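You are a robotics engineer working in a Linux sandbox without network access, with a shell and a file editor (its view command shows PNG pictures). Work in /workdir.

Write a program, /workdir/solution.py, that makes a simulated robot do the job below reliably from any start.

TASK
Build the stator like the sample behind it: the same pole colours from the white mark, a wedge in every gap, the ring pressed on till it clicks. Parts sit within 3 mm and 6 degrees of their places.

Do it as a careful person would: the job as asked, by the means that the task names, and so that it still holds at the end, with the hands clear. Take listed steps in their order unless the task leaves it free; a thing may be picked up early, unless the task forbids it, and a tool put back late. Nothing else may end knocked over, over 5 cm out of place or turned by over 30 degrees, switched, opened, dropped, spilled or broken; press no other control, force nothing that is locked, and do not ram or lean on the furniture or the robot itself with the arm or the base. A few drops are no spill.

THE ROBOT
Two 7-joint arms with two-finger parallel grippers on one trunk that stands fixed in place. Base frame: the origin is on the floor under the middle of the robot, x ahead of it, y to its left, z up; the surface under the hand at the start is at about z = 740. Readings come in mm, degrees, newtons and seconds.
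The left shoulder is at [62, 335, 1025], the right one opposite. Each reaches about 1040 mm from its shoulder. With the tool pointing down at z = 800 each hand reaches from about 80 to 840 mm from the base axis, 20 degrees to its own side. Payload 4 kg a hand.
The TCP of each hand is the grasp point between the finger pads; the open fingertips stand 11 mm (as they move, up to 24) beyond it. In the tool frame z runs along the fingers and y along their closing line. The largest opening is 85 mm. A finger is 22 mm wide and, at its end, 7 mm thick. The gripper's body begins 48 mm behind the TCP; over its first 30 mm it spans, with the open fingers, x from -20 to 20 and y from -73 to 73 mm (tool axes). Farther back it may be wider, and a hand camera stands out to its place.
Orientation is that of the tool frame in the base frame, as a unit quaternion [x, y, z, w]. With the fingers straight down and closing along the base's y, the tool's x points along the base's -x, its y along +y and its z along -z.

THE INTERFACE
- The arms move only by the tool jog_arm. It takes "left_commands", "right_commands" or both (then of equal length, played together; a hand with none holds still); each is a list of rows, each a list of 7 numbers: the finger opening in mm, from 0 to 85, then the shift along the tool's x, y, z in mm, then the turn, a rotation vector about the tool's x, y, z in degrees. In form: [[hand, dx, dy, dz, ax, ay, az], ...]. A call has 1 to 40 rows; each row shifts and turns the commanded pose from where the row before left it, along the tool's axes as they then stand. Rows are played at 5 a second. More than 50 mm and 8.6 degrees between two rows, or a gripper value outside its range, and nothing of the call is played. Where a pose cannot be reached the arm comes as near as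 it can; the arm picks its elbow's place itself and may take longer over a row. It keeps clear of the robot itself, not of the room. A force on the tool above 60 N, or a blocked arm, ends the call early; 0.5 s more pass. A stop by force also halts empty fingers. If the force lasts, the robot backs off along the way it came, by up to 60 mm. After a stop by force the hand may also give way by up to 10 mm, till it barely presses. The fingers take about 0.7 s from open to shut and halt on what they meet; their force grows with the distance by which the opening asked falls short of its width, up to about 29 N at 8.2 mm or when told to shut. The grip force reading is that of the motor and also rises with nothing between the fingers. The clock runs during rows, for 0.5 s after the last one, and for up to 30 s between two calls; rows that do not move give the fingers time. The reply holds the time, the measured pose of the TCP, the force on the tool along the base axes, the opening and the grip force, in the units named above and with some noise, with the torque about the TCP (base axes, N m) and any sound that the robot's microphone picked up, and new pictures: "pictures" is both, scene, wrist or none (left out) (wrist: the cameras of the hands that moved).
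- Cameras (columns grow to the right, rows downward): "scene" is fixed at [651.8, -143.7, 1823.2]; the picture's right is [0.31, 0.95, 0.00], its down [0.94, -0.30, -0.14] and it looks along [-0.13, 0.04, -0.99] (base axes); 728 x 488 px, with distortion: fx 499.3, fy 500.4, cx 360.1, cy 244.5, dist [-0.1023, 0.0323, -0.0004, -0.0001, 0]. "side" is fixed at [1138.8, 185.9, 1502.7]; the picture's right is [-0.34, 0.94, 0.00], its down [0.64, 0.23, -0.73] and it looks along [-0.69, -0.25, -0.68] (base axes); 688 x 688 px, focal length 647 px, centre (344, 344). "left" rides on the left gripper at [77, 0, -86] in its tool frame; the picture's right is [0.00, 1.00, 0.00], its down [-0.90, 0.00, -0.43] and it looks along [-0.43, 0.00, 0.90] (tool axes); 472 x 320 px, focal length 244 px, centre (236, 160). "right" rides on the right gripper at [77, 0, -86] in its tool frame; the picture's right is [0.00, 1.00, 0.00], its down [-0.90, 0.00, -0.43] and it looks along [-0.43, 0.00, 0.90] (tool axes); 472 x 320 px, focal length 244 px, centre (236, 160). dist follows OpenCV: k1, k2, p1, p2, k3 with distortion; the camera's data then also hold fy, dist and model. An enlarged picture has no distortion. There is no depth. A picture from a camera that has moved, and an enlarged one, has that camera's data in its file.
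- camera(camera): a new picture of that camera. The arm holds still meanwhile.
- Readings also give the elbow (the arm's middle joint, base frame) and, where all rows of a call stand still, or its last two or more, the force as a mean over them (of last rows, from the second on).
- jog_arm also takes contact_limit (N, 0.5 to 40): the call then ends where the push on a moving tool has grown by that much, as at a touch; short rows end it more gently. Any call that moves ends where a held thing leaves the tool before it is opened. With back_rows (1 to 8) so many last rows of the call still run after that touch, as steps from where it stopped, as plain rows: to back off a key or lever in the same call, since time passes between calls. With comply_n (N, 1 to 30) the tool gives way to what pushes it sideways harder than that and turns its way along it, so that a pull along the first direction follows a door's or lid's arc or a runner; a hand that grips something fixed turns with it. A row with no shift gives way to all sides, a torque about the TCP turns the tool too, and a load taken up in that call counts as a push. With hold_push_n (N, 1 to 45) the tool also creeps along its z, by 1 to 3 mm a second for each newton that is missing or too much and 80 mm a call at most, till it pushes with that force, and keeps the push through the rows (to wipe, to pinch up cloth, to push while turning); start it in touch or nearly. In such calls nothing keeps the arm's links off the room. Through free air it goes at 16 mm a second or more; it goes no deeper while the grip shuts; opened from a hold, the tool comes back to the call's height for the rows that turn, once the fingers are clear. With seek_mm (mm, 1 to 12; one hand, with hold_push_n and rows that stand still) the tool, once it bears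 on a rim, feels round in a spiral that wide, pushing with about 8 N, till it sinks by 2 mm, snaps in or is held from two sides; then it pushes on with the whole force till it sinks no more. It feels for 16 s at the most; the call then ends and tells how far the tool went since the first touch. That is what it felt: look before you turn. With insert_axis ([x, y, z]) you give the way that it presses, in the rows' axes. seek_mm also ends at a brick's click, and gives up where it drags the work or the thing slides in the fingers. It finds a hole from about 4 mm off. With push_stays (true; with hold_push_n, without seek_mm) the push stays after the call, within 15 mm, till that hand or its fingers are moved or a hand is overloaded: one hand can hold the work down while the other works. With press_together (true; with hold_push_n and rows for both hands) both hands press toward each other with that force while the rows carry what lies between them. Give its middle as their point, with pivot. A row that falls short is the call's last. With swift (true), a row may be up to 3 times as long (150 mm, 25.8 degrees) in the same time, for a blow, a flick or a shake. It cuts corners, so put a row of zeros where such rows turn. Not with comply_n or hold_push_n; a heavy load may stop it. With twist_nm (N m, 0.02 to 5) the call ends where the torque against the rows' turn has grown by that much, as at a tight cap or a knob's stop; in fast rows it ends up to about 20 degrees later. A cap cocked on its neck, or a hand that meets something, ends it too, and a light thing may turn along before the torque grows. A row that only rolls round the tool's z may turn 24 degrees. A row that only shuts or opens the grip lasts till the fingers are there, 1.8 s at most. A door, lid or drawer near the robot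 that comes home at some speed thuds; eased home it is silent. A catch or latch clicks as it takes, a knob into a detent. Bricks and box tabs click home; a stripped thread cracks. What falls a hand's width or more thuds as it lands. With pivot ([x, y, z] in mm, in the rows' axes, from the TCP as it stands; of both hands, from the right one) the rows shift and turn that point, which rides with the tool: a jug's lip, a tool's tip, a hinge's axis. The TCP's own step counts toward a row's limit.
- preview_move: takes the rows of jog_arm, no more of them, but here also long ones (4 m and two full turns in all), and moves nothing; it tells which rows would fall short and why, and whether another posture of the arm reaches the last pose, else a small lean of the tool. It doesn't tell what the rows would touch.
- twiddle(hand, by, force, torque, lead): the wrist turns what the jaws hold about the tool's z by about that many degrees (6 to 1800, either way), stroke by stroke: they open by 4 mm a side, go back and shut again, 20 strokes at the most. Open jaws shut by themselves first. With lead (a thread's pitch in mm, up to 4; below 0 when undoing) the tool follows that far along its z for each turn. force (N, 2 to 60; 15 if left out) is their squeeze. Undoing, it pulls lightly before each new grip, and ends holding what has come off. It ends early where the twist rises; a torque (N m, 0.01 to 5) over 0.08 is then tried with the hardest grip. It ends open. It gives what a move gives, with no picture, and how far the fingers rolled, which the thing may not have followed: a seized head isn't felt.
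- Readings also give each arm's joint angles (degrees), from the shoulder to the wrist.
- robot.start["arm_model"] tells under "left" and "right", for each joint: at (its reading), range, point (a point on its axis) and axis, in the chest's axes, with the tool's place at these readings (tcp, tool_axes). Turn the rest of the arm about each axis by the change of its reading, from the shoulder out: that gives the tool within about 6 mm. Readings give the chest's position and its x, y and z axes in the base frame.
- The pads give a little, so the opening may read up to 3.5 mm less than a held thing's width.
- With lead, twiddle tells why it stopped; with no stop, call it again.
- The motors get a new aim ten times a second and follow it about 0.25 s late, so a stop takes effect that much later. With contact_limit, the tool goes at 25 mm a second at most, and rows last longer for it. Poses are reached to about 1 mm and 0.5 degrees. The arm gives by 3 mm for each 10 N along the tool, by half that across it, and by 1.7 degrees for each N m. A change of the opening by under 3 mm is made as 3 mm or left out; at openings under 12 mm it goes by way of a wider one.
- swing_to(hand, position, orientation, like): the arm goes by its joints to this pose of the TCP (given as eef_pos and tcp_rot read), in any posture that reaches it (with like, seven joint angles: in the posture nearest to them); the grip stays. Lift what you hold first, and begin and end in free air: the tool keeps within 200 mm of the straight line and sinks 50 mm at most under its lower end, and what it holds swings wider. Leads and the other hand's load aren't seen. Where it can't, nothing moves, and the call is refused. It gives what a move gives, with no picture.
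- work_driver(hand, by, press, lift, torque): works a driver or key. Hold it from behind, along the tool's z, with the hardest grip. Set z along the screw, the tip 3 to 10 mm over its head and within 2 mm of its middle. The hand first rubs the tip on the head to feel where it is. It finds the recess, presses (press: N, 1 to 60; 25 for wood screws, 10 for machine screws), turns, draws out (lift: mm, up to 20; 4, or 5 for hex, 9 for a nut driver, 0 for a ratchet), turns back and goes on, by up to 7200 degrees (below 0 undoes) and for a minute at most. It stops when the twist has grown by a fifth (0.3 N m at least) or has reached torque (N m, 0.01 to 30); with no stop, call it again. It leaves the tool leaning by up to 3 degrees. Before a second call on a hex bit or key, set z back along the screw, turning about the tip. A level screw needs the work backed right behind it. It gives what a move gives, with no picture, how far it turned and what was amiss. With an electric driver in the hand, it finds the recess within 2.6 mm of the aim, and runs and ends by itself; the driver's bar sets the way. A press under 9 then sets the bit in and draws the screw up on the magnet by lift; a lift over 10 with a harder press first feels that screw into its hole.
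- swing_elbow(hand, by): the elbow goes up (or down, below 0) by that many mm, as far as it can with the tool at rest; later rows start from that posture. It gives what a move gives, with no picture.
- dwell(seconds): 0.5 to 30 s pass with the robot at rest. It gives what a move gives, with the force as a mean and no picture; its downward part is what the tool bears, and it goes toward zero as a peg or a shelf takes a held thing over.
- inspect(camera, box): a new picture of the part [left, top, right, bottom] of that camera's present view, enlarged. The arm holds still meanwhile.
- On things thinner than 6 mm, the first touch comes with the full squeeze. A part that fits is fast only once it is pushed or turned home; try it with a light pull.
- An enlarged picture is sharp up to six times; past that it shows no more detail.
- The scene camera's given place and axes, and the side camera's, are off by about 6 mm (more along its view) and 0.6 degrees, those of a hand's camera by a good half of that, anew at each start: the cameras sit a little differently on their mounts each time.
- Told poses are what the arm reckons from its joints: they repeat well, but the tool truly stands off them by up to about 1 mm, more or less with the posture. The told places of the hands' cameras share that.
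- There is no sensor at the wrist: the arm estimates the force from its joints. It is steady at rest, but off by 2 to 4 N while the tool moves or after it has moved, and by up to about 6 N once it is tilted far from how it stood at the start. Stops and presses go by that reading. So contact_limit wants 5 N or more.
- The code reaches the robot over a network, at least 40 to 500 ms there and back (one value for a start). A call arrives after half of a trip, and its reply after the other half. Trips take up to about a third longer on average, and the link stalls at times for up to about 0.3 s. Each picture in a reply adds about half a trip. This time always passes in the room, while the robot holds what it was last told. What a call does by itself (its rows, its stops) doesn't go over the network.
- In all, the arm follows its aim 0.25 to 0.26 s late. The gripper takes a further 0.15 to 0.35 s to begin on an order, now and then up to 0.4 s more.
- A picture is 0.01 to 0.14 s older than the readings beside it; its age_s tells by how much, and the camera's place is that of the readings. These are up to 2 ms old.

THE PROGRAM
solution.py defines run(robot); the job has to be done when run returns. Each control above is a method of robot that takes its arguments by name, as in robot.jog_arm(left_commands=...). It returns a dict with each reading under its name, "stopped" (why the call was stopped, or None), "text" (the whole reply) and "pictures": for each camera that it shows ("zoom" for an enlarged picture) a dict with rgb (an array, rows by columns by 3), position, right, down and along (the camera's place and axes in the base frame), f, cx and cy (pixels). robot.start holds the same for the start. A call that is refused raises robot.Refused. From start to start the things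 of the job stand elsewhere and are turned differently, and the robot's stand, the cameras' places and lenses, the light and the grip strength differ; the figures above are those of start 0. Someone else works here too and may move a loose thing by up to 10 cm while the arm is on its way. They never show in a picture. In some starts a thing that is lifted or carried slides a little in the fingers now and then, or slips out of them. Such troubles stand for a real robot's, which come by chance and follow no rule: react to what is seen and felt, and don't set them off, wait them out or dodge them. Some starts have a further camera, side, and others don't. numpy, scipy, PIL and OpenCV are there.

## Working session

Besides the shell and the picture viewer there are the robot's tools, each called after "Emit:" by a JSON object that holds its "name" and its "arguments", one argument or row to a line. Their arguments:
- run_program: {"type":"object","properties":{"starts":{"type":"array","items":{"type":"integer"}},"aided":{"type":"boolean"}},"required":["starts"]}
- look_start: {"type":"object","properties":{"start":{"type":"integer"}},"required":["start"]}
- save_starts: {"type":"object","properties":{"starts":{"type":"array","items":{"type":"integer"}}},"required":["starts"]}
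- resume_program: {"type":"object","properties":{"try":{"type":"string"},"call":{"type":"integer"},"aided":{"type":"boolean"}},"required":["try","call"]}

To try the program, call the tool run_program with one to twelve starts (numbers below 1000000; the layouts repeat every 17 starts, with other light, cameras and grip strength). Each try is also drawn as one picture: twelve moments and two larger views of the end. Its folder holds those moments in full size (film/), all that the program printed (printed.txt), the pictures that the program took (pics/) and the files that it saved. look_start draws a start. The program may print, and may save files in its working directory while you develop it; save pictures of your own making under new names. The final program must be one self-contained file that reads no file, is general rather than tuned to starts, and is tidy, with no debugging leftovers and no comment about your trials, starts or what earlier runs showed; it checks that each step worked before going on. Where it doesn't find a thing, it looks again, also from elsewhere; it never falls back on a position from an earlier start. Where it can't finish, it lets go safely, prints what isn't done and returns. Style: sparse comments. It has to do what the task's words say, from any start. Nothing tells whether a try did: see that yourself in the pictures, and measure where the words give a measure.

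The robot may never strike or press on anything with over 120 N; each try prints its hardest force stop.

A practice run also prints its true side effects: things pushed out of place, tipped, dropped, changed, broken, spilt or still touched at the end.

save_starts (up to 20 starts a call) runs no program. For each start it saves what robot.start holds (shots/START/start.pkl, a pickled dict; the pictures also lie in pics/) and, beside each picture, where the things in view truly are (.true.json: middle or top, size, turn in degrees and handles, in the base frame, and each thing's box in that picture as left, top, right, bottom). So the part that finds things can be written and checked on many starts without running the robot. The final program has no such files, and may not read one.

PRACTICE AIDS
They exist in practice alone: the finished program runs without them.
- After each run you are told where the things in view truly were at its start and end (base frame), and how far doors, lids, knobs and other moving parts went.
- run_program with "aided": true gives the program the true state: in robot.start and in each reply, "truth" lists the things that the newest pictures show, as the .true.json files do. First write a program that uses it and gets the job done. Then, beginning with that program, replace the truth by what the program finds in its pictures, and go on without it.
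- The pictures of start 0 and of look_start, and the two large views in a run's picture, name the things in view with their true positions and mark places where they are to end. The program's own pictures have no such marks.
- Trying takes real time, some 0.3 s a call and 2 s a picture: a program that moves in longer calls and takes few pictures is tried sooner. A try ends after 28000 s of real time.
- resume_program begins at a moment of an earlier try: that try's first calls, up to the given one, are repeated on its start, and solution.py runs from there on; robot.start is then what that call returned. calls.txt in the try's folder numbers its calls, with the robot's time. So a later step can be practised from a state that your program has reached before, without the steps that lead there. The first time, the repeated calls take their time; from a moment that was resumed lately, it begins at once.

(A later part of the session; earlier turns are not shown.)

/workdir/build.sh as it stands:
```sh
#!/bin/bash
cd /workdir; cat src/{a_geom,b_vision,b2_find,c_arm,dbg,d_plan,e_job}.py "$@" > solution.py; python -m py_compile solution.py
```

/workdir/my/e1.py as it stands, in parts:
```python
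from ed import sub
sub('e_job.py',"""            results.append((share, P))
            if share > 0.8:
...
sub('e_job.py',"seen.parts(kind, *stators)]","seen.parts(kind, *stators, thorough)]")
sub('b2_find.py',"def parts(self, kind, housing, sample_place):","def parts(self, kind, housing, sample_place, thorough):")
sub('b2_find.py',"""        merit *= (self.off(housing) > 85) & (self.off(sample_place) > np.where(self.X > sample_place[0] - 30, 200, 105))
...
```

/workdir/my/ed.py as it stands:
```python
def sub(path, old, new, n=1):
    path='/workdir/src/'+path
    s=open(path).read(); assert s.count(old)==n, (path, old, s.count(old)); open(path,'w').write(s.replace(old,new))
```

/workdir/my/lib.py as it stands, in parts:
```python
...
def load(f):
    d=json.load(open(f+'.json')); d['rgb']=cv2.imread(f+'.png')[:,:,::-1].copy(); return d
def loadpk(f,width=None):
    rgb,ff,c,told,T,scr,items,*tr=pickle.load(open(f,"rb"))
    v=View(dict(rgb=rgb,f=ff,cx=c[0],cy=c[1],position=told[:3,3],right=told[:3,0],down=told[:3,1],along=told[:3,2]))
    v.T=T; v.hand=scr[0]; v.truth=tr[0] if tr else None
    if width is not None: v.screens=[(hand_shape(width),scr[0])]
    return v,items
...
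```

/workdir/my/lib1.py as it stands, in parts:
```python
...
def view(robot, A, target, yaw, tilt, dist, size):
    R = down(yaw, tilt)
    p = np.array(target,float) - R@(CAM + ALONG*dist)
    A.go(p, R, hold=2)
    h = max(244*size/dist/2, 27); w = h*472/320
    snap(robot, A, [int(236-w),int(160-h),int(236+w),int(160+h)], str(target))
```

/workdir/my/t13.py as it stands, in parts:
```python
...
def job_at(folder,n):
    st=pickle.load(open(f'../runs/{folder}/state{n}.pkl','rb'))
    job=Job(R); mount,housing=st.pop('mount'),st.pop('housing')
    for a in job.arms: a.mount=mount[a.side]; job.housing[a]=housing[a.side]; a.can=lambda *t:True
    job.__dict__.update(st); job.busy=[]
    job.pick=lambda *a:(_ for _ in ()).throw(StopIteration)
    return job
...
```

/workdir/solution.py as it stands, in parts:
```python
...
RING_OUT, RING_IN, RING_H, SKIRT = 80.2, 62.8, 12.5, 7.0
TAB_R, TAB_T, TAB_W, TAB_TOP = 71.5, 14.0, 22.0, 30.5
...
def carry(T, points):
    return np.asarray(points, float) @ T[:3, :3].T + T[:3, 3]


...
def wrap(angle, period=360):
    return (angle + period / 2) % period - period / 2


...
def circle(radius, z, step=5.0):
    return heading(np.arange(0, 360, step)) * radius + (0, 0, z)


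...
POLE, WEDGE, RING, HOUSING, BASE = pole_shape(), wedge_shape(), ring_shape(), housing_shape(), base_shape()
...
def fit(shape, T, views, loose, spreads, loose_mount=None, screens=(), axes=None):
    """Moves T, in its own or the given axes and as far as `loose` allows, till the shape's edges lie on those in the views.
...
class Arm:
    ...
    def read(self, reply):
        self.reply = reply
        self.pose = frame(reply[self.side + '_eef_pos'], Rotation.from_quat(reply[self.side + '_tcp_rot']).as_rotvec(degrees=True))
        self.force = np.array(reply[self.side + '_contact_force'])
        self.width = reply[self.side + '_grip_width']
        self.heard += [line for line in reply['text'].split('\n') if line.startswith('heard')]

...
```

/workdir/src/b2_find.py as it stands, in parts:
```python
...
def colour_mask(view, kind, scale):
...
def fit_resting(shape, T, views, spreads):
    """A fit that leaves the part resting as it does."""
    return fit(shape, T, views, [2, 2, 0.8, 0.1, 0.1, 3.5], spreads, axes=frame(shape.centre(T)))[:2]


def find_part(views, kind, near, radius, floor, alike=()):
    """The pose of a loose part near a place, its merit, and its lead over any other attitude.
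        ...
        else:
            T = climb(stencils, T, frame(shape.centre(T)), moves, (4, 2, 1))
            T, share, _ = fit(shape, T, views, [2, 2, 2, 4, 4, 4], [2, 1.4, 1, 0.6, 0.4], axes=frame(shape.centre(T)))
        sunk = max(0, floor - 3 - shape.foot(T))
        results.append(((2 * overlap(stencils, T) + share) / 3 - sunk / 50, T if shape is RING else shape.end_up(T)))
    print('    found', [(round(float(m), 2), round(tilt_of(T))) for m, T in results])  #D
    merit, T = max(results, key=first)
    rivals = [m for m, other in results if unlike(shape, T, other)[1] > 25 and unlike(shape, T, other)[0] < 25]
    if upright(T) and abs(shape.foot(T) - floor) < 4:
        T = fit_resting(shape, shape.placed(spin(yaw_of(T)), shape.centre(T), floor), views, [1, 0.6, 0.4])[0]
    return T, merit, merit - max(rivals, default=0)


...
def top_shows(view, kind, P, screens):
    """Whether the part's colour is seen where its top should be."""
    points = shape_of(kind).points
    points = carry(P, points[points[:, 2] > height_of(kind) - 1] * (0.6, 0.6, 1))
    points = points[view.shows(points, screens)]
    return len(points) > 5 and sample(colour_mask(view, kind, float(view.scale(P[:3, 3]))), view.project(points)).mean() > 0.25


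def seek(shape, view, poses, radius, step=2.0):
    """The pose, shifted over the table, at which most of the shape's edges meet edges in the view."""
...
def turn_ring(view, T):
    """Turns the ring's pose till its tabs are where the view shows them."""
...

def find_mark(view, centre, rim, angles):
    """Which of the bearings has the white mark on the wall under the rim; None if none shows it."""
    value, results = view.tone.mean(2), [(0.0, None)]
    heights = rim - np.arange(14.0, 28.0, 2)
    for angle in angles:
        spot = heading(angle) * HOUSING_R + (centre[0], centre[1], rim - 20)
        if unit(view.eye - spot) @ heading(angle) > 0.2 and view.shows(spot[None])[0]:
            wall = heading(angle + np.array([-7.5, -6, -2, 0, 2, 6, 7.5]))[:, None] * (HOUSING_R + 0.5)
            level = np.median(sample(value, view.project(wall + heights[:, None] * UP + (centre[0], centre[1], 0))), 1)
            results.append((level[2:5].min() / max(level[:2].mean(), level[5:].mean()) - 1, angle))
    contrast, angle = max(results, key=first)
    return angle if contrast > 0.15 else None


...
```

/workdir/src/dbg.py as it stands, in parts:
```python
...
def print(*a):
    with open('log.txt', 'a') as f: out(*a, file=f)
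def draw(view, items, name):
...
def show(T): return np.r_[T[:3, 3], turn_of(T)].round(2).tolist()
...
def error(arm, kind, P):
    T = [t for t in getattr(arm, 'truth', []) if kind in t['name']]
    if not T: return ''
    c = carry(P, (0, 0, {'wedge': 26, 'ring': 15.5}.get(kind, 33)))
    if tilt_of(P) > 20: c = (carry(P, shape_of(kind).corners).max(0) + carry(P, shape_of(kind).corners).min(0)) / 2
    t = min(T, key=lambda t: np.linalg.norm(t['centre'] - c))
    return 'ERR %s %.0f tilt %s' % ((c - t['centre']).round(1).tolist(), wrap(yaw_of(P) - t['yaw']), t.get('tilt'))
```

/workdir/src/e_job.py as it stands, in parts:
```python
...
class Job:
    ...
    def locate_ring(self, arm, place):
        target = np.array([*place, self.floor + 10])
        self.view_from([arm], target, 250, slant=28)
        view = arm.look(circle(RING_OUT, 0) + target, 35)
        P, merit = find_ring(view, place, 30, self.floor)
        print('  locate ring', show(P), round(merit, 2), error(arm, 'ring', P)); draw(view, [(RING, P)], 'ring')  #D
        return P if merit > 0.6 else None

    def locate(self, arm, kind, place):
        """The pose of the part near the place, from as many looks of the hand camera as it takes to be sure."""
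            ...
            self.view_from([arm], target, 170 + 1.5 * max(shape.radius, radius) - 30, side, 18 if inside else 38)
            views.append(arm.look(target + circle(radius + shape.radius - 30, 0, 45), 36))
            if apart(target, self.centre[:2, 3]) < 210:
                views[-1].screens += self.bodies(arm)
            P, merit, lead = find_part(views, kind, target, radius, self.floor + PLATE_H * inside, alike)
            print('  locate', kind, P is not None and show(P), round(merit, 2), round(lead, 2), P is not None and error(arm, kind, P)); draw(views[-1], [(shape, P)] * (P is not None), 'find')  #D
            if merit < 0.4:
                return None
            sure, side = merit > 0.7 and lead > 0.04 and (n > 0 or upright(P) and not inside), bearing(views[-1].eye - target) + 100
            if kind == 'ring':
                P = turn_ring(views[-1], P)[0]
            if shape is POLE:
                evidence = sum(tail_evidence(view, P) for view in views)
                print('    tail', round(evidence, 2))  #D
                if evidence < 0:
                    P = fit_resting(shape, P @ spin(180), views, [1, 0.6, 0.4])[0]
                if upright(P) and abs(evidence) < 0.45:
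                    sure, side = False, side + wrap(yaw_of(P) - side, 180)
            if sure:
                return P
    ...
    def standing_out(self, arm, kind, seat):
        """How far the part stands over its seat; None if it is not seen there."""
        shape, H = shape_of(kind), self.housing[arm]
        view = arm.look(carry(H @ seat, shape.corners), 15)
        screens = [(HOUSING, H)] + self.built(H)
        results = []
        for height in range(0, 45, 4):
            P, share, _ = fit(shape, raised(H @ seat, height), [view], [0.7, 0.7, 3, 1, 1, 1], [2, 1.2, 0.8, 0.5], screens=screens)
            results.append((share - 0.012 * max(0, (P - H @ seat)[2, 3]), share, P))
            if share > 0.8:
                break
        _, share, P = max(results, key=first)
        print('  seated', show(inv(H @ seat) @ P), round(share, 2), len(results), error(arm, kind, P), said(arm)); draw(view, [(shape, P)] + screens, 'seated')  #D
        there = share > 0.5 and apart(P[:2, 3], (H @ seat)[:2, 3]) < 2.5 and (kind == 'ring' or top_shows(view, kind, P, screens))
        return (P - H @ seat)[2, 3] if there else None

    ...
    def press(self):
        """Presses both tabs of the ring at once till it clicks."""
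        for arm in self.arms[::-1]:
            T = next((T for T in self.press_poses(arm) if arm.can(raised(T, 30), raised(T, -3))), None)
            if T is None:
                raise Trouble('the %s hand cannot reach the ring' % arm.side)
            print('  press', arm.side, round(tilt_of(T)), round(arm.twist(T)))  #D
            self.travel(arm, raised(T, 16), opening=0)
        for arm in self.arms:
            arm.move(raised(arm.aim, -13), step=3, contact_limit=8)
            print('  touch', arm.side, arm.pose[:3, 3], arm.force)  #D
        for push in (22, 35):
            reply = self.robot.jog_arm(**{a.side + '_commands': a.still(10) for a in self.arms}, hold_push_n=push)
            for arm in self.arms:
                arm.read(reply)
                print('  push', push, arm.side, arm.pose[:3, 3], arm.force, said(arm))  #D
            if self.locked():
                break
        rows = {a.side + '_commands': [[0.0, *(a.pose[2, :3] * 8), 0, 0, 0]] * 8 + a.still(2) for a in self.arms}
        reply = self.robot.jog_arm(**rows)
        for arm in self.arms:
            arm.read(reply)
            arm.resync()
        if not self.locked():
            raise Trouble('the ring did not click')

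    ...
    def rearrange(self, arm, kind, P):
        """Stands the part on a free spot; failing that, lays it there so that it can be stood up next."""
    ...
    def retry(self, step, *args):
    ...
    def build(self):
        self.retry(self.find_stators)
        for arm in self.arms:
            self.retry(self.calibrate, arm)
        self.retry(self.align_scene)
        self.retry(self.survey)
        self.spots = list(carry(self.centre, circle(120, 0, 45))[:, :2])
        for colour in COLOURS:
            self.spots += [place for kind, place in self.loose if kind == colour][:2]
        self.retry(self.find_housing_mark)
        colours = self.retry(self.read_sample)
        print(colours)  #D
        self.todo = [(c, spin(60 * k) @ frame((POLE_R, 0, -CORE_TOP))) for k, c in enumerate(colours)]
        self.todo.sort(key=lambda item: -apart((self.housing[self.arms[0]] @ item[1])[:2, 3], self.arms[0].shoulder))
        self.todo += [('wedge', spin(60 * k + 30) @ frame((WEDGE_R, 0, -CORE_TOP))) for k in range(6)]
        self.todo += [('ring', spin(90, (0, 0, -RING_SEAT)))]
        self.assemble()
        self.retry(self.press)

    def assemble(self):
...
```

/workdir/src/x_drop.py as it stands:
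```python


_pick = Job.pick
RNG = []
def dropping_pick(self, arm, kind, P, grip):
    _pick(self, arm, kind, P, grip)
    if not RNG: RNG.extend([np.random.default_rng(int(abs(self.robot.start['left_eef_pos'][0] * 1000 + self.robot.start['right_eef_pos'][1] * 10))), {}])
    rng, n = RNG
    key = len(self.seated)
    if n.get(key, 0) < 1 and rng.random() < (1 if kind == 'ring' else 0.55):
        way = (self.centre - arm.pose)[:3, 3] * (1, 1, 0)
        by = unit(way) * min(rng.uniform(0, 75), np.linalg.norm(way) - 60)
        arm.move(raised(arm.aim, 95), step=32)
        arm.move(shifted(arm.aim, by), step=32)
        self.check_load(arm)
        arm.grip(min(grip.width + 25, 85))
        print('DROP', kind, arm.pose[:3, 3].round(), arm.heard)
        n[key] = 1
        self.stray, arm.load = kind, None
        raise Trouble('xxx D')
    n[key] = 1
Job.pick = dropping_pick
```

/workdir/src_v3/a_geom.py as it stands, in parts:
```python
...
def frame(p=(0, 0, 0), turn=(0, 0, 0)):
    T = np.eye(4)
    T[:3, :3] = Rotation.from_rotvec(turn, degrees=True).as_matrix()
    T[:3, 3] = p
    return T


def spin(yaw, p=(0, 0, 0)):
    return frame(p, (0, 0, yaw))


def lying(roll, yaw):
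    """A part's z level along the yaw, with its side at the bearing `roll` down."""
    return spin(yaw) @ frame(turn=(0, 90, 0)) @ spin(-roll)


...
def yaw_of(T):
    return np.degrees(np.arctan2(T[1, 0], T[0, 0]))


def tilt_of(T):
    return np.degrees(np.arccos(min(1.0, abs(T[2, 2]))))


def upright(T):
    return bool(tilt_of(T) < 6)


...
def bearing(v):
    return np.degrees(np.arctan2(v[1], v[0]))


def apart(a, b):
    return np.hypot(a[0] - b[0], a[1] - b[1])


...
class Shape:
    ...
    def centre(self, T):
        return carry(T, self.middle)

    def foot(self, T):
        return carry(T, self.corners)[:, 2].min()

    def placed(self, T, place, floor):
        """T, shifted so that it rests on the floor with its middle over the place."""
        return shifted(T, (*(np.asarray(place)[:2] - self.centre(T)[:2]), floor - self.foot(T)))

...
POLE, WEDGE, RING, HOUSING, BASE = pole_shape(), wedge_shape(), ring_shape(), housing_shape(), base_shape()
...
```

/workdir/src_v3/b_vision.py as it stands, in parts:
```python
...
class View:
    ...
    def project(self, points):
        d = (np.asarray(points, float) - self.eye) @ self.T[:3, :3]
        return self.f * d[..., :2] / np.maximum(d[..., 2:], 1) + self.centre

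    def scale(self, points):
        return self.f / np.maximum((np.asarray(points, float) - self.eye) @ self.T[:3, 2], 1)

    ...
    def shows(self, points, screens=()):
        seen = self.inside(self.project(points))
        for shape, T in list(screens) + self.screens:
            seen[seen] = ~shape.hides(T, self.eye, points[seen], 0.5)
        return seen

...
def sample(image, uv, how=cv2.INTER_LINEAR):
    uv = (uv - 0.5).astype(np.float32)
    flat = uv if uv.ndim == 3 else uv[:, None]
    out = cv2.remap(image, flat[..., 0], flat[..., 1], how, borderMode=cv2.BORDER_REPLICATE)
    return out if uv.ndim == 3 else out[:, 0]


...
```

View /workdir/my/m1.jpg

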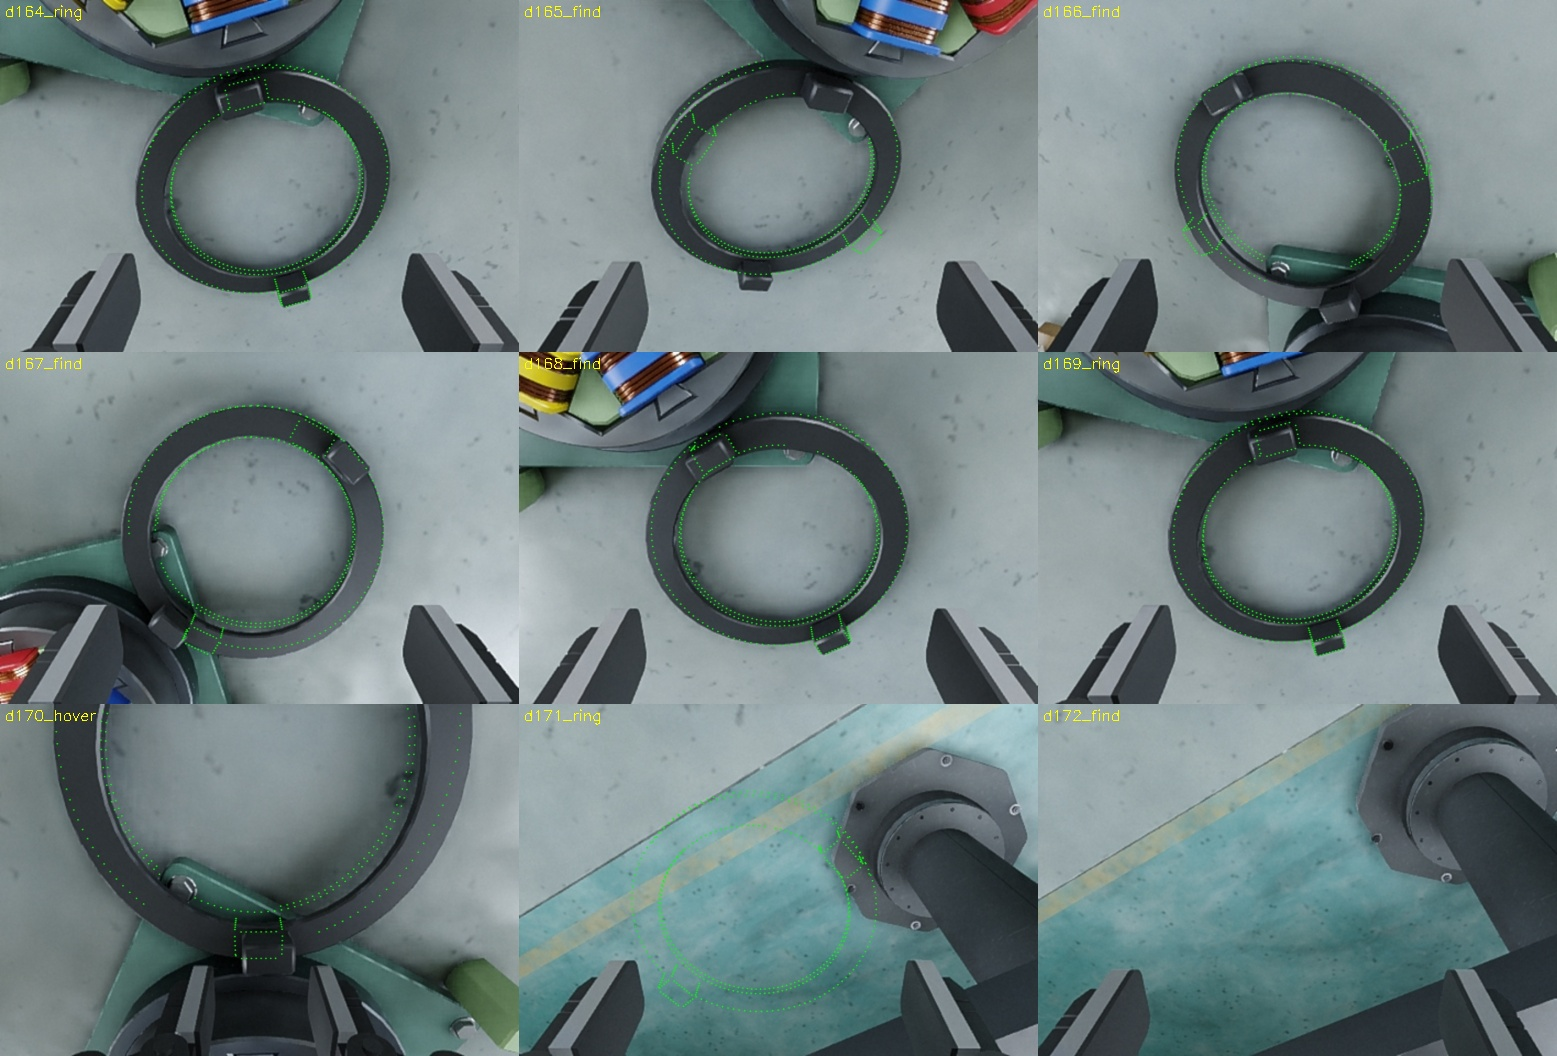

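```bash
cd /workdir && for s in 59 63; do echo == $s; awk '/^ring to/{f=1} f' runs/025_start$s/log.txt | grep -v -e "Trying" -e "^survey" | cut -c1-210 | head -90; done
```

```text
== 59
ring to 90 by right from [ 689. -338.] t 1116.5
  locate ring [682.53, -339.58, 741.12, 0.02, -0.02, 119.91] 0.68 ERR [1.5, -0.6, 0.6] -179 tilt 0
      -> 121 ring
  plan right 0.0 w 22.0 tilt 0 0 twist -81 54 goal [556. -71. 802.] 0
  hover [682.37, -339.4, 741.3, 0.02, -0.02, 119.94] 0.65 1.0 ERR [1.4, -0.4, 0.8] -179 tilt 0
      -> 122 hover
  grip True 22.0 [ 1.1 -1.6  0.9] [0.11, 0.23, 0.91, -0.06, -0.08, 0.04] 1130.9
DROP ring [ 622. -220.  874.] []
TROUBLE xxx D [(33.6, []), (47.2, [])]
ring to 90 by right from [556. -71.] t 1138.6
  seated [0.39, -0.04, -0.27, -0.02, 0.07, -0.02] 0.5 12 ERR [-97.9, 204.8, 61.2] -30 tilt 0 []
      -> 123 seated
  seated [0.26, -0.02, -0.04, 0.15, 0.08, -0.21] 0.49 12 ERR [-97.9, 204.9, 61.4] -31 tilt 0 []
      -> 124 seated
  seated [0.08, 0.06, -1.0, -0.02, -0.07, 0.04] 0.48 12 ERR [-97.8, 205.1, 60.5] -30 tilt 0 []
      -> 125 seated
TROUBLE the ring is not in its seat [(33.6, []), (85.0, [])]
ring to 90 by left from [556. -71.] t 1010.5
  seated [-0.02, -0.22, -0.59, -0.16, 0.02, -0.02] 0.38 12 ERR [-98.8, 206.2, 60.6] -30 tilt 0 []
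      -> 126 seated
  locate ring False 0.0 0.0 False
      -> 127 find
TROUBLE no ring is to be seen at 556, -70 [(85.0, []), (85.0, [])]
ring to 90 by right from [ 664. -275.] t 1158.7
  locate ring [654.94, -276.97, 741.99, 0.02, 0.01, 118.58] 0.83 ERR [0.9, -1.0, 1.5] 179 tilt 0
      -> 128 ring
  plan right 0.0 w 22.0 tilt 0 0 twist -89 54 goal [556. -71. 802.] 0
  hover [653.93, -277.34, 742.28, 0.01, 0.01, 118.51] 0.91 1.0 ERR [-0.1, -1.3, 1.8] 179 tilt 0
      -> 129 hover
  grip True 22.0 [ 1.2 -0.1  1.3] [1.2, -0.35, 0.57, -0.09, 0.06, 0.0] 1192.8
  predicted ERR [1.6, -0.8, 2.3] 179 tilt 0 1199.5
    held [(0.96, 0.4, 0.9)]
  measure [-0.13, -0.18, -0.33, -0.25, 0.89, 0.04] 0.96 H [-0.37, -0.07, -0.21, -0.0, 0.0, 0.0] 0.85 22.0 [-0.5  0.   0.2] ERR [1.5, -0.9, 2.0] 179 tilt 0
      -> 130 held
  entry [0.51, 1.35, 22.37, -0.03, -0.18, -0.17]
  down True 2 [0.01, 0.64, 2.58, -0.03, -0.02, -0.17] [-0.1  0.1 -0.4] 22.0
  seated [0.16, 0.21, 0.52, 0.08, -0.2, 0.12] 0.87 1 ERR [1.3, -0.9, 0.0] 180 tilt 0 []
      -> 131 seated
  press right 6 -118
  press left 12 111
  touch left [555.5   6.2 860.1] [ 1.5 -2.8 -0.1]
  touch right [ 556.  -144.6  860.3] [ 0.2 -0.4 -0.2]
  push 22 left [556.4   5.  857. ] [-5.4  5.3 21. ] ['heard: snap']
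  push 22 right [ 555.8 -145.2  856.8] [-4.9 -5.1 22.5] ['heard: snap']
Done: poles and wedges are seated and the ring has clicked.
== 63
ring to 90 by right from [ 704. -203.] t 1494.7
  locate ring [700.1, -206.49, 740.97, 0.03, -0.0, 110.64] 0.84 ERR [1.1, -0.5, 0.5] 180 tilt 0
      -> 141 ring
  plan right 0.0 w 22.0 tilt 0 0 twist -102 49 goal [555. -20. 801.] 0
  hover [699.41, -206.28, 740.94, 0.02, -0.0, 110.6] 0.91 1.0 ERR [0.4, -0.3, 0.4] 180 tilt 0
      -> 142 hover
  grip True 22.1 [1.7 0.6 1.4] [-0.15, 0.04, -0.56, 0.01, 0.02, -0.08] 1510.1
DROP ring [ 645. -110.  876.] []
TROUBLE xxx D [(37.5, []), (47.3, [])]
ring to 90 by right from [555. -20.] t 1519.1
  seated [-0.18, -0.18, -0.31, 0.0, 0.05, 0.18] 0.31 12 ERR [-114.3, 149.0, 53.1] -20 tilt 5 []
      -> 143 seated
    found [(0.36, 26), (0.35, 26), (0.35, 26), (0.33, 12), (0.32, 0), (0.32, 26), (0.3, 12)]
  locate ring [574.13, -72.25, 786.89, 17.44, -19.3, -5.7] 0.36 0.01 ERR [-99.3, 95.2, 33.5] 61 tilt 5
      -> 144 find
TROUBLE no ring is to be seen at 554, -20 [(37.5, []), (85.1, [])]
ring to 90 by right from [ 672. -170.] t 1539.2
  locate ring [669.09, -170.11, 739.91, 0.01, 0.01, 110.95] 0.51 ERR [0.1, -1.1, -7.6] -179 tilt 5
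      -> 145 ring
    found [(0.58, 0), (0.56, 12), (0.51, 12), (0.5, 12), (0.43, 26), (0.42, 26), (0.42, 26)]
  locate ring [673.17, -169.02, 739.61, 0.01, 0.01, 0.46] 0.58 0.02 ERR [4.2, -0.0, -7.9] 70 tilt 5
      -> 146 find
    found [(0.58, 5), (0.67, 6), (0.63, 5), (0.66, 6), (0.67, 6), (0.67, 5), (0.5, 10)]
  locate ring [668.9, -169.87, 740.42, -0.02, -0.01, 28.88] 0.67 0.67 ERR [-0.1, -0.9, -7.1] 99 tilt 5
      -> 147 find
    found [(0.61, 5), (0.55, 6), (0.53, 6), (0.48, 7), (0.63, 4), (0.6, 5), (0.51, 8)]
  locate ring [670.22, -169.12, 740.85, 0.0, -0.01, -70.19] 0.63 0.63 ERR [1.2, -0.1, -6.6] -0 tilt 5
      -> 148 find
    found [(0.63, 5), (0.64, 5), (0.62, 5), (0.62, 5), (0.66, 5), (0.65, 6), (0.65, 6)]
  locate ring [669.18, -169.58, 740.68, -0.01, -0.02, -61.58] 0.66 0.66 ERR [0.2, -0.6, -6.8] 8 tilt 5
      -> 149 find
  plan right 0.0 w 22.0 tilt 0 0 twist -106 49 goal [555. -20. 801.] 0
  hover [668.9, -169.24, 741.45, -0.02, 0.01, 110.74] 0.2 1.0 ERR [-0.1, -0.2, -6.0] -179 tilt 5
      -> 150 hover
TROUBLE the ring is no longer where it was seen [(37.5, []), (36.4, [])]
ring to 90 by right from [ 672. -170.] t 1620.3
  locate ring [661.27, -167.37, 740.59, 0.01, 0.01, 117.02] 0.56 ERR [-7.7, 1.6, -6.9] -173 tilt 5
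      -> 151 ring
    found [(0.57, 0), (0.54, 12), (0.52, 12), (0.51, 12), (0.42, 26), (0.4, 26), (0.42, 26)]
  locate ring [673.16, -167.66, 739.59, 0.01, 0.01, 0.35] 0.57 0.03 ERR [4.2, 1.3, -7.9] 70 tilt 5
      -> 152 find
    found [(0.62, 5), (0.66, 6), (0.62, 5), (0.67, 6), (0.58, 5), (0.66, 6), (0.66, 6)]
  locate ring [669.13, -169.72, 740.4, -0.01, -0.01, 15.13] 0.67 0.67 ERR [0.1, -0.7, -7.1] 85 tilt 5
      -> 153 find
   off [0.44, 1.17, 2.23, 0.08, -0.24, -0.05]
    found [(0.64, 6), (0.55, 6), (0.41, 8), (0.59, 5), (0.57, 5), (0.61, 6), (0.51, 8)]
  locate ring [668.97, -168.77, 747.55, 5.75, 2.3, 19.64] 0.64 0.64 ERR [0.8, -1.2, -0.0] 90 tilt 5
      -> 154 find
    found [(0.64, 6), (0.62, 5), (0.64, 6), (0.62, 5), (0.6, 5), (0.65, 6), (0.63, 6)]
  locate ring [669.01, -168.6, 747.6, 5.77, 2.06, 30.04] 0.65 0.65 ERR [0.9, -0.9, 0.0] 100 tilt 5
      -> 155 find
  plan right 0.1 w 22.0 tilt 6 0 twist -100 114 goal [400. 180. 740.] 0
  hover [668.7, -168.71, 747.88, 6.64, -2.52, 110.56] 0.9 1.0 ERR [0.6, -1.1, 0.3] -179 tilt 5
      -> 156 hover
  grip True 22.1 [1.2 0.9 1.9] [-0.71, -1.1, 0.26, -0.08, 0.23, 0.03] 1695.0
    held [(0.81, 0.5, 1.4)]
  in hand [0.14, -0.47, -0.04, -0.33, 1.31, 0.41] 0.81 22.1 ERR [0.4, -0.2, -0.2] -179 tilt 1
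      -> 157 inhand
  set down [0.54, 1.04, 0.57, -0.06, 0.28, -0.02] [-0.2 -0.4  2.3] 0.81
ring to 90 by left from [400. 180.] t 1462.2
  locate ring [401.16, 180.9, 740.83, 0.0, 0.02, -0.62] 0.87 ERR [1.2, -0.1, 0.3] -180 tilt 0
      -> 158 ring
  plan left 0.0 w 22.0 tilt 0 0 twist 35 -34 goal [555. -20. 801.] 0
  hover [401.07, 181.16, 740.31, 0.0, 0.0, -0.73] 0.86 1.0 ERR [1.1, 0.2, -0.2] -180 tilt 0
      -> 159 hover
  grip True 22.1 [0.3 0.2 0.6] [-0.46, 1.02, -0.21, -0.12, -0.11, -0.05] 1735.4
  predicted ERR [0.9, -0.6, 0.2] -180 tilt 0 1740.3
    held [(0.88, 0.8, 0.7)]
  measure [-0.33, -0.77, 0.1, 0.11, 0.27, 0.64] 0.88 H [-0.33, 0.1, -0.01, -0.0, -0.0, -0.01] 0.96 22.1 [-0.5 -1.1 -1.6] ERR [0.1, -0.4, 0.3] -179 tilt 0
      -> 160 held
  entry [0.89, -0.37, 23.5, -0.09, 0.15, -0.24]
  down True 2 [0.59, -0.3, 2.6, -0.09, 0.15, 0.25] [ 0.  -0.5 -1.6] 22.1
  seated [0.27, -0.05, 0.2, -0.1, -0.11, -0.14] 0.75 12 ERR [0.1, 0.1, -1.1] -179 tilt 0 []
      -> 161 seated
   preview right hand would fall short: row 3, 4 (row 3: the arm would meet the other arm; short by 78.0 mm and 16.0 degrees; no clear posture reaches the last pose from here; it does with the tool turned by [0
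   preview right hand would fall short: row 3, 4 (row 3: the arm would meet the other arm; short by 45.0 mm and 9.0 degrees; no clear posture reaches the last pose from here; it does with the tool turned by [0.
   preview right hand would fall short: row 3, 4 (row 3: the arm would meet the other arm; short by 44.0 mm and 8.0 degrees; no clear posture reaches the last pose from here; it does with the tool turned by [8.
   preview right hand would fall short: row 3, 4 (row 3: the arm would meet the other arm; short by 15.0 mm and 3.0 degrees; no clear posture reaches the last pose from here; it does with the tool turned by [15
   preview right hand would fall short: row 3, 4 (row 3: the arm would meet the other arm; short by 16.0 mm and 3.0 degrees; no clear posture reaches the last pose from here; it does with the tool turned by [14
   preview right hand would fall short: row 3, 4 (row 3: the arm would meet the other arm; short by 80.0 mm and 16.0 degrees; no clear posture reaches the last pose from here; it does with the tool turned by [0
   preview right hand would fall short: row 4, 5 (row 4: the arm would meet the other arm; short by 16.0 mm and 4.0 degrees; no clear posture reaches the last pose from here; it does with the tool turned by [14
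   preview right hand would fall short: row 3, 4 (row 3: the arm would meet the other arm; short by 50.0 mm and 10.0 degrees; no clear posture reaches the last pose from here; it does with the tool turned by [0
  press right 6 -124
  press left 12 120
  touch left [554.9  56.7 859.4] [ 1.3 -1.2 -1.2]
  touch right [554.9 -94.8 859. ] [0.6 0.4 1.9]
  push 22 left [555.2  56.9 857.2] [-6.9  4.7 21.5] ['heard: snap']
  push 22 right [555.8 -94.  856.5] [-4.2 -3.2 21.9] ['heard: snap']
Done: poles and wedges are seated and the ring has clicked.
```

```bash
cd /workdir/my && python - <<'EOF'
from ed import sub
sub('b2_find.py', """    points = points[view.shows(points, screens)]
    return len(points) > 5 and sample(colour_mask(view, kind, float(view.scale(P[:3, 3]))), view.project(points)).mean() > 0.25
""", """    points = points[view.shows(points, screens)]
    value = view.rgb.max(2)
    mask = colour_mask(view, kind, float(view.scale(P[:3, 3]))) * (value > 0.35 * np.median(value))
    return len(points) > 5 and sample(mask, view.project(points)).mean() > 0.15
""")
sub('b2_find.py', """    if upright(T) and abs(shape.foot(T) - floor) < 4:
        T = fit_resting(shape, shape.placed(spin(yaw_of(T)), shape.centre(T), floor), views, [1, 0.6, 0.4])[0]
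""", """    if tilt_of(T) < (2 if shape is RING else 6) and abs(shape.foot(T) - floor) < 4:
        T = fit_resting(shape, shape.placed(spin(yaw_of(T)), shape.centre(T), floor), views, [1, 0.6, 0.4])[0]
    elif -3 < shape.foot(T) - floor < 0:
        T = shape.placed(T, shape.centre(T), floor)
""")
sub('e_job.py', """        there = share > 0.5 and apart(P[:2, 3], (H @ seat)[:2, 3]) < 2.5 and (kind == 'ring' or top_shows(view, kind, P, screens))
""", """        there = share > 0.62 and apart(P[:2, 3], (H @ seat)[:2, 3]) < 2.5 and (kind == 'ring' or top_shows(view, kind, P, screens))
""")
sub('e_job.py', """        for arm in self.arms[::-1]:
            T = next(""", """        for arm in sorted(self.arms, key=lambda a: a not in self.busy):
            T = next(""")
sub('e_job.py', """        self.assemble()
        self.retry(self.press)
""", """        self.retry(self.complete)

    def complete(self):
        if self.seated and not self.todo:      # the ring did not lock: see where it is
            self.todo, self.stray = [self.seated.pop()], 'ring'
        self.assemble()
        self.press()
""")
sub('e_job.py', """            sure, side = merit > 0.7 and lead > 0.04 and (n > 0 or upright(P) and not inside), bearing(views[-1].eye - target) + 100
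            if kind == 'ring':
                P = turn_ring(views[-1], P)[0]
""", """            if kind == 'ring' and n > 0:
                P, merit = turn_ring(views, P)
                print('    turned', show(P), round(merit, 2), error(arm, kind, P)); draw(views[-1], [(shape, P)], 'turned')  #D
            sure = merit > 0.7 and lead > 0.04 and (n > 0 or upright(P) and not inside and kind != 'ring')
            side = bearing(views[-1].eye - target) + 100
""")
sub('e_job.py', "        return P if merit > 0.6 else None\n\n    def locate(", "        return P if merit > 0.64 else None\n\n    def locate(")
EOF
grep -n "turn_ring" ../src/*.py; cat t12.py | head -50
```

```text
../src/b2_find.py:304:    return turn_ring(view, T) if tabs else (T, share)
../src/b2_find.py:307:def turn_ring(view, T):
../src/e_job.py:220:                P, merit = turn_ring(views, P)
from lib import *
import solution
solution.print=lambda *a:None
rows=[];t0=time.time()
fs=sorted(f for p in sys.argv[3:] for f in glob.glob('../runs/%s/d*_find.pkl'%p))
for f in fs[int(sys.argv[1])::2]:
    v, items = loadpk(f, 85)
    mid=v.ground(np.array(v.rgb.shape[1::-1])/2, 772)
    tr=[t for t in v.truth['truth'] if ('pole' in t['name'] or 'wedge' in t['name']) and t['centre'][2]<778]
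    if not tr: continue
    t=min(tr,key=lambda t: apart(t['centre'],mid))
    if apart(t['centre'],mid)>30: continue
    kind=t['name'].replace('coil ','').replace(' pole','')
    if sys.argv[2]!='all' and (kind=='wedge')!=(sys.argv[2]=='wedge'): continue
    P,m,lead=find_part([v],kind,np.array([*mid[:2],768]),26,740.3)
    if P is None: print(f[8:],kind,'NONE',t['centre']); continue
    ev=tail_evidence(v,P) if kind!='wedge' else 1
    if ev<0: P=P@spin(180)
    e=wrap(yaw_of(P)-t['yaw']); d=apart(carry(P,(0,0,30)),t['centre'])
    sure=m>0.7 and lead>0.04 and upright(P) and abs(ev)>=0.45
    bad=bool(abs(e)>6 or d>4 or not upright(P)) if not t.get('tilt') else upright(P)
    rows.append((sure,bad,m,lead))
    if bad or m<0.7: print(f[8:],kind,'sure' if sure else '-','m %.2f lead %.2f ev %.2f e %.0f d %.1f tilt %.0f'%(m,lead,ev,e,d,tilt_of(P)),'true z',t['centre'][2],t.get('tilt'))
r=np.array(rows,float); print(len(r),'sure',r[:,0].mean(),'bad',r[:,1].sum(),'sure&bad',(r[:,0]*r[:,1]>0).sum(),'t',(time.time()-t0)/len(r))
```

```bash
cd /workdir/my && python - <<'EOF'
from ed import sub
s=open('../src/b2_find.py').read()
a=s.index('def turn_ring'); b=s.index('def find_mark')
s=s[:a]+'''def turn_ring(views, T):
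    """Turns the ring's pose till its tabs are where the views show them."""
    def cover(view, solids, pose):
        image = np.zeros(view.rgb.shape[:2], np.uint8)
        for solid in solids:
            cv2.fillConvexPoly(image, cv2.convexHull((view.project(carry(pose, solid)) * 16 - 8).astype(np.int32)), 1, shift=4)
        return image > 0

    yaws, merit = np.arange(0, 180, 1.5), 0
    for view in views:
        value = view.tone.mean(2)
        black, light = (np.median(sample(value, view.project(carry(T, circle(r, h))))) for r, h in ((TAB_R, RING_H), (45, 0)))
        dark = ((black + 0.4 * (light - black) - value) / (0.25 * abs(light - black) + 1e-3)).clip(-1, 1)
        dark[cover(view, RING.solids[:-2], T)] = 0
        for shape, pose in view.screens:
            dark[cover(view, shape.solids, pose) & ((dark > 0) | (shape is not BASE))] = 0
        merit += np.array([dark[cover(view, RING.solids[-2:], T @ spin(a))].sum() for a in yaws])
    tilt = 0.1 if len(views) == 1 else 2
    return fit(RING, T @ spin(yaws[merit.argmax()]), views, [1, 1, 1, tilt, tilt, 2], [1.2, 0.8, 0.5])[:2]


'''+s[b:]
s=s.replace("return turn_ring(view, T) if tabs","return turn_ring([view], T) if tabs")
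open('../src/b2_find.py','w').write(s)
sub('e_job.py','''        self.retry(self.complete)

    def complete(self):
        if self.seated and not self.todo:      # the ring did not lock: see where it is
            self.todo, self.stray = [self.seated.pop()], 'ring'
        self.assemble()
        self.press()
''','''        self.assemble()
        self.retry(self.lock)

    def lock(self):
        self.assemble()
        try:
            self.press()
        except Trouble:
            self.todo, self.stray = [self.seated.pop()], 'ring'      # the next go first looks where the ring is
            raise
''')
EOF
cd .. && ./build.sh && cat > my/t24.py <<'EOF'
from lib import *
import solution
solution.print=lambda *a:None
def test(run,ns):
    views=[]
    st=pickle.load(open(f'../runs/{run}/state12.pkl','rb'))
    for n in ns:
        f=glob.glob(f'../runs/{run}/d{n:03d}_*.pkl')[0]
        v,items=loadpk(f,85)
        scr=pickle.load(open(f,'rb'))[5]
        if len(scr)>1:
            H=scr[1]; v.screens+=[(HOUSING,H),(BASE,H)]+[(WEDGE if apart(T[:2,3],H[:2,3])>50 else POLE,T) for T in scr[3:]]
        t=[t for t in v.truth['truth'] if 'ring' in t['name']][0]
        if not views: target=np.r_[t['centre'][:2],768]+(4,3,0)
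        views.append(v); t0=time.time()
        P,m,lead=find_part(views,'ring',target,26,st['floor'])
        if P is None: print('none'); continue
        m2=0
        if len(views)>1: P,m2=turn_ring(views,P)
        print(run,n,round(m,2),round(lead,2),round(m2,2),(carry(P,(0,0,15.5))-t['centre']).round(1),round(wrap(yaw_of(P)-t['yaw'],180)),round(tilt_of(P),1),t['tilt'],round(time.time()-t0,1))
        target=RING.centre(P)
if __name__=='__main__':
    test('025_start61',range(165,169)); test('025_start63',range(146,150)); test('025_start63',range(152,156))
EOF
cd my; export OMP_NUM_THREADS=1; python t24.py
```

```text
025_start61 165 0.54 0.05 0 [ 5.7  2.1 -8.1] 65 0.0 6 1.5
025_start61 166 0.62 0.62 0.85 [ 0.6  0.2 -0. ] -1 5.7 6 7.0
025_start61 167 0.57 0.57 0.84 [0.7 0.1 0.1] 0 6.0 6 10.0
025_start61 168 0.54 0.54 0.72 [ 1.1  0.3 -1.5] 0 4.6 6 15.4
025_start63 146 0.58 0.0 0 [ 4.3  1.1 -7.8] 77 0.0 5 1.6
025_start63 147 0.67 0.67 0.69 [ 0.2 -0.8 -0.1] 38 5.1 5 5.9
025_start63 148 0.64 0.64 0.74 [ 0.3 -0.8 -0. ] 0 5.2 5 11.0
025_start63 149 0.65 0.65 0.76 [ 0.7 -1.1  0.1] 0 6.0 5 14.3
025_start63 152 0.58 0.03 0 [ 4.1  2.9 -7.6] 70 0.0 5 1.7
025_start63 153 0.67 0.67 0.68 [ 0.  -0.7 -0.4] 39 5.3 5 7.5
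025_start63 154 0.63 0.63 0.77 [ 0.7 -1.2 -0.1] 0 6.1 5 10.2
025_start63 155 0.65 0.65 0.76 [ 0.6 -1.1 -0. ] 0 6.0 5 13.2
```

```bash
cd /workdir/my && python - <<'EOF'
from ed import sub
sub('b2_find.py','''    return fit(RING, T @ spin(yaws[merit.argmax()]), views, [1, 1, 1, tilt, tilt, 2], [1.2, 0.8, 0.5])[:2]
''','''    peaks = [i for i in np.argsort(-merit) if merit[i] >= max(merit[i - 1], merit[(i + 1) % len(yaws)])]
    fits = [fit(RING, T @ spin(yaws[i]), views, [1, 1, 1, tilt, tilt, 2], [1.2, 0.8, 0.5])[:2] for i in peaks[:2 * len(views) - 1]]
    return max(fits, key=lambda result: result[1])
''')
EOF
cd .. && ./build.sh && cd my && export OMP_NUM_THREADS=1 && python t24.py && cat > t25.py <<'EOF'
from t13 import *
solution.print=lambda *a:None
job=job_at('025_start64',9)
rng=np.random.default_rng(0)
job.loose=[(k,p) for k,p in job.loose if k=='ring']
got=[]
job.pick=lambda arm,kind,P,g:(got.append((arm.side,round(g.width),round(tilt_of(P@g.T)))),(_ for _ in ()).throw(StopIteration))
for i in range(24):
    place=[(520,-200),(600,200),(650,-330),(500,160)][i%4]
    P=WEDGE.placed(lying(119.8*rng.choice([1,-1]),rng.uniform(0,360)),place,job.floor)
    P=frame(WEDGE.centre(P))@frame((0,0,rng.uniform(-1.3,0.5)),rng.normal(0,1.0,3))@frame(-WEDGE.centre(P))@P
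    if WEDGE.foot(P)<job.floor: P=WEDGE.placed(P,WEDGE.centre(P),job.floor)
    try: job.rearrange(job.arms[place[1]<0],'wedge',P)
    except (StopIteration,RuntimeError): pass
    except Trouble as e: got.append(str(e))
print(got)
EOF
python t25.py
```

```text
025_start61 165 0.54 0.05 0 [ 5.7  2.1 -8.1] 65 0.0 6 1.8
025_start61 166 0.62 0.62 0.85 [ 0.6  0.2 -0. ] -1 5.7 6 8.2
025_start61 167 0.57 0.57 0.84 [0.7 0.1 0.1] 0 6.0 6 11.2
025_start61 168 0.54 0.54 0.72 [ 1.1  0.3 -1.5] 0 4.6 6 16.8
025_start63 146 0.58 0.0 0 [ 4.3  1.1 -7.8] 77 0.0 5 2.1
025_start63 147 0.67 0.67 0.79 [ 0.2 -0.8 -0.2] 1 5.2 5 7.6
025_start63 148 0.63 0.63 0.7 [ 0.4 -0.7 -0.5] 0 5.0 5 11.2
025_start63 149 0.65 0.65 0.76 [ 0.3 -1.   0.1] 1 5.7 5 16.1
025_start63 152 0.58 0.03 0 [ 4.1  2.9 -7.6] 70 0.0 5 1.7
025_start63 153 0.67 0.67 0.8 [ 0.  -0.7 -0.4] 1 5.2 5 7.3
025_start63 154 0.64 0.64 0.77 [ 0.7 -1.1 -0. ] 1 6.1 5 9.7
025_start63 155 0.65 0.65 0.76 [ 0.7 -1.1 -0. ] 1 6.0 5 13.8
[('right', 25, 44), ('left', 25, 33), ('right', 25, 44), ('left', 25, 33), ('left', 25, 44), ('left', 25, 44), ('right', 52, 0), ('right', 25, 44), ('right', 25, 33), ('left', 25, 44), ('left', 25, 44), ('left', 25, 44), ('right', 25, 33), ('right', 25, 44), ('right', 25, 44), ('left', 25, 44), ('right', 52, 0), ('left', 25, 44), ('right', 25, 44), ('left', 25, 33), ('left', 25, 44), ('left', 25, 33), ('right', 25, 44), ('left', 25, 44)]
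```

```bash
cd /workdir && rm -rf src_v4 && cp -r src src_v4 && sed -i 's/rng.uniform(0, 75), np.linalg.norm(way) - 60/rng.uniform(0, 150), np.linalg.norm(way) - 40/; s/else 0.55/else 0.35/' src/x_drop.py && ./build.sh src/x_drop.py
```

```text
(no output)
```

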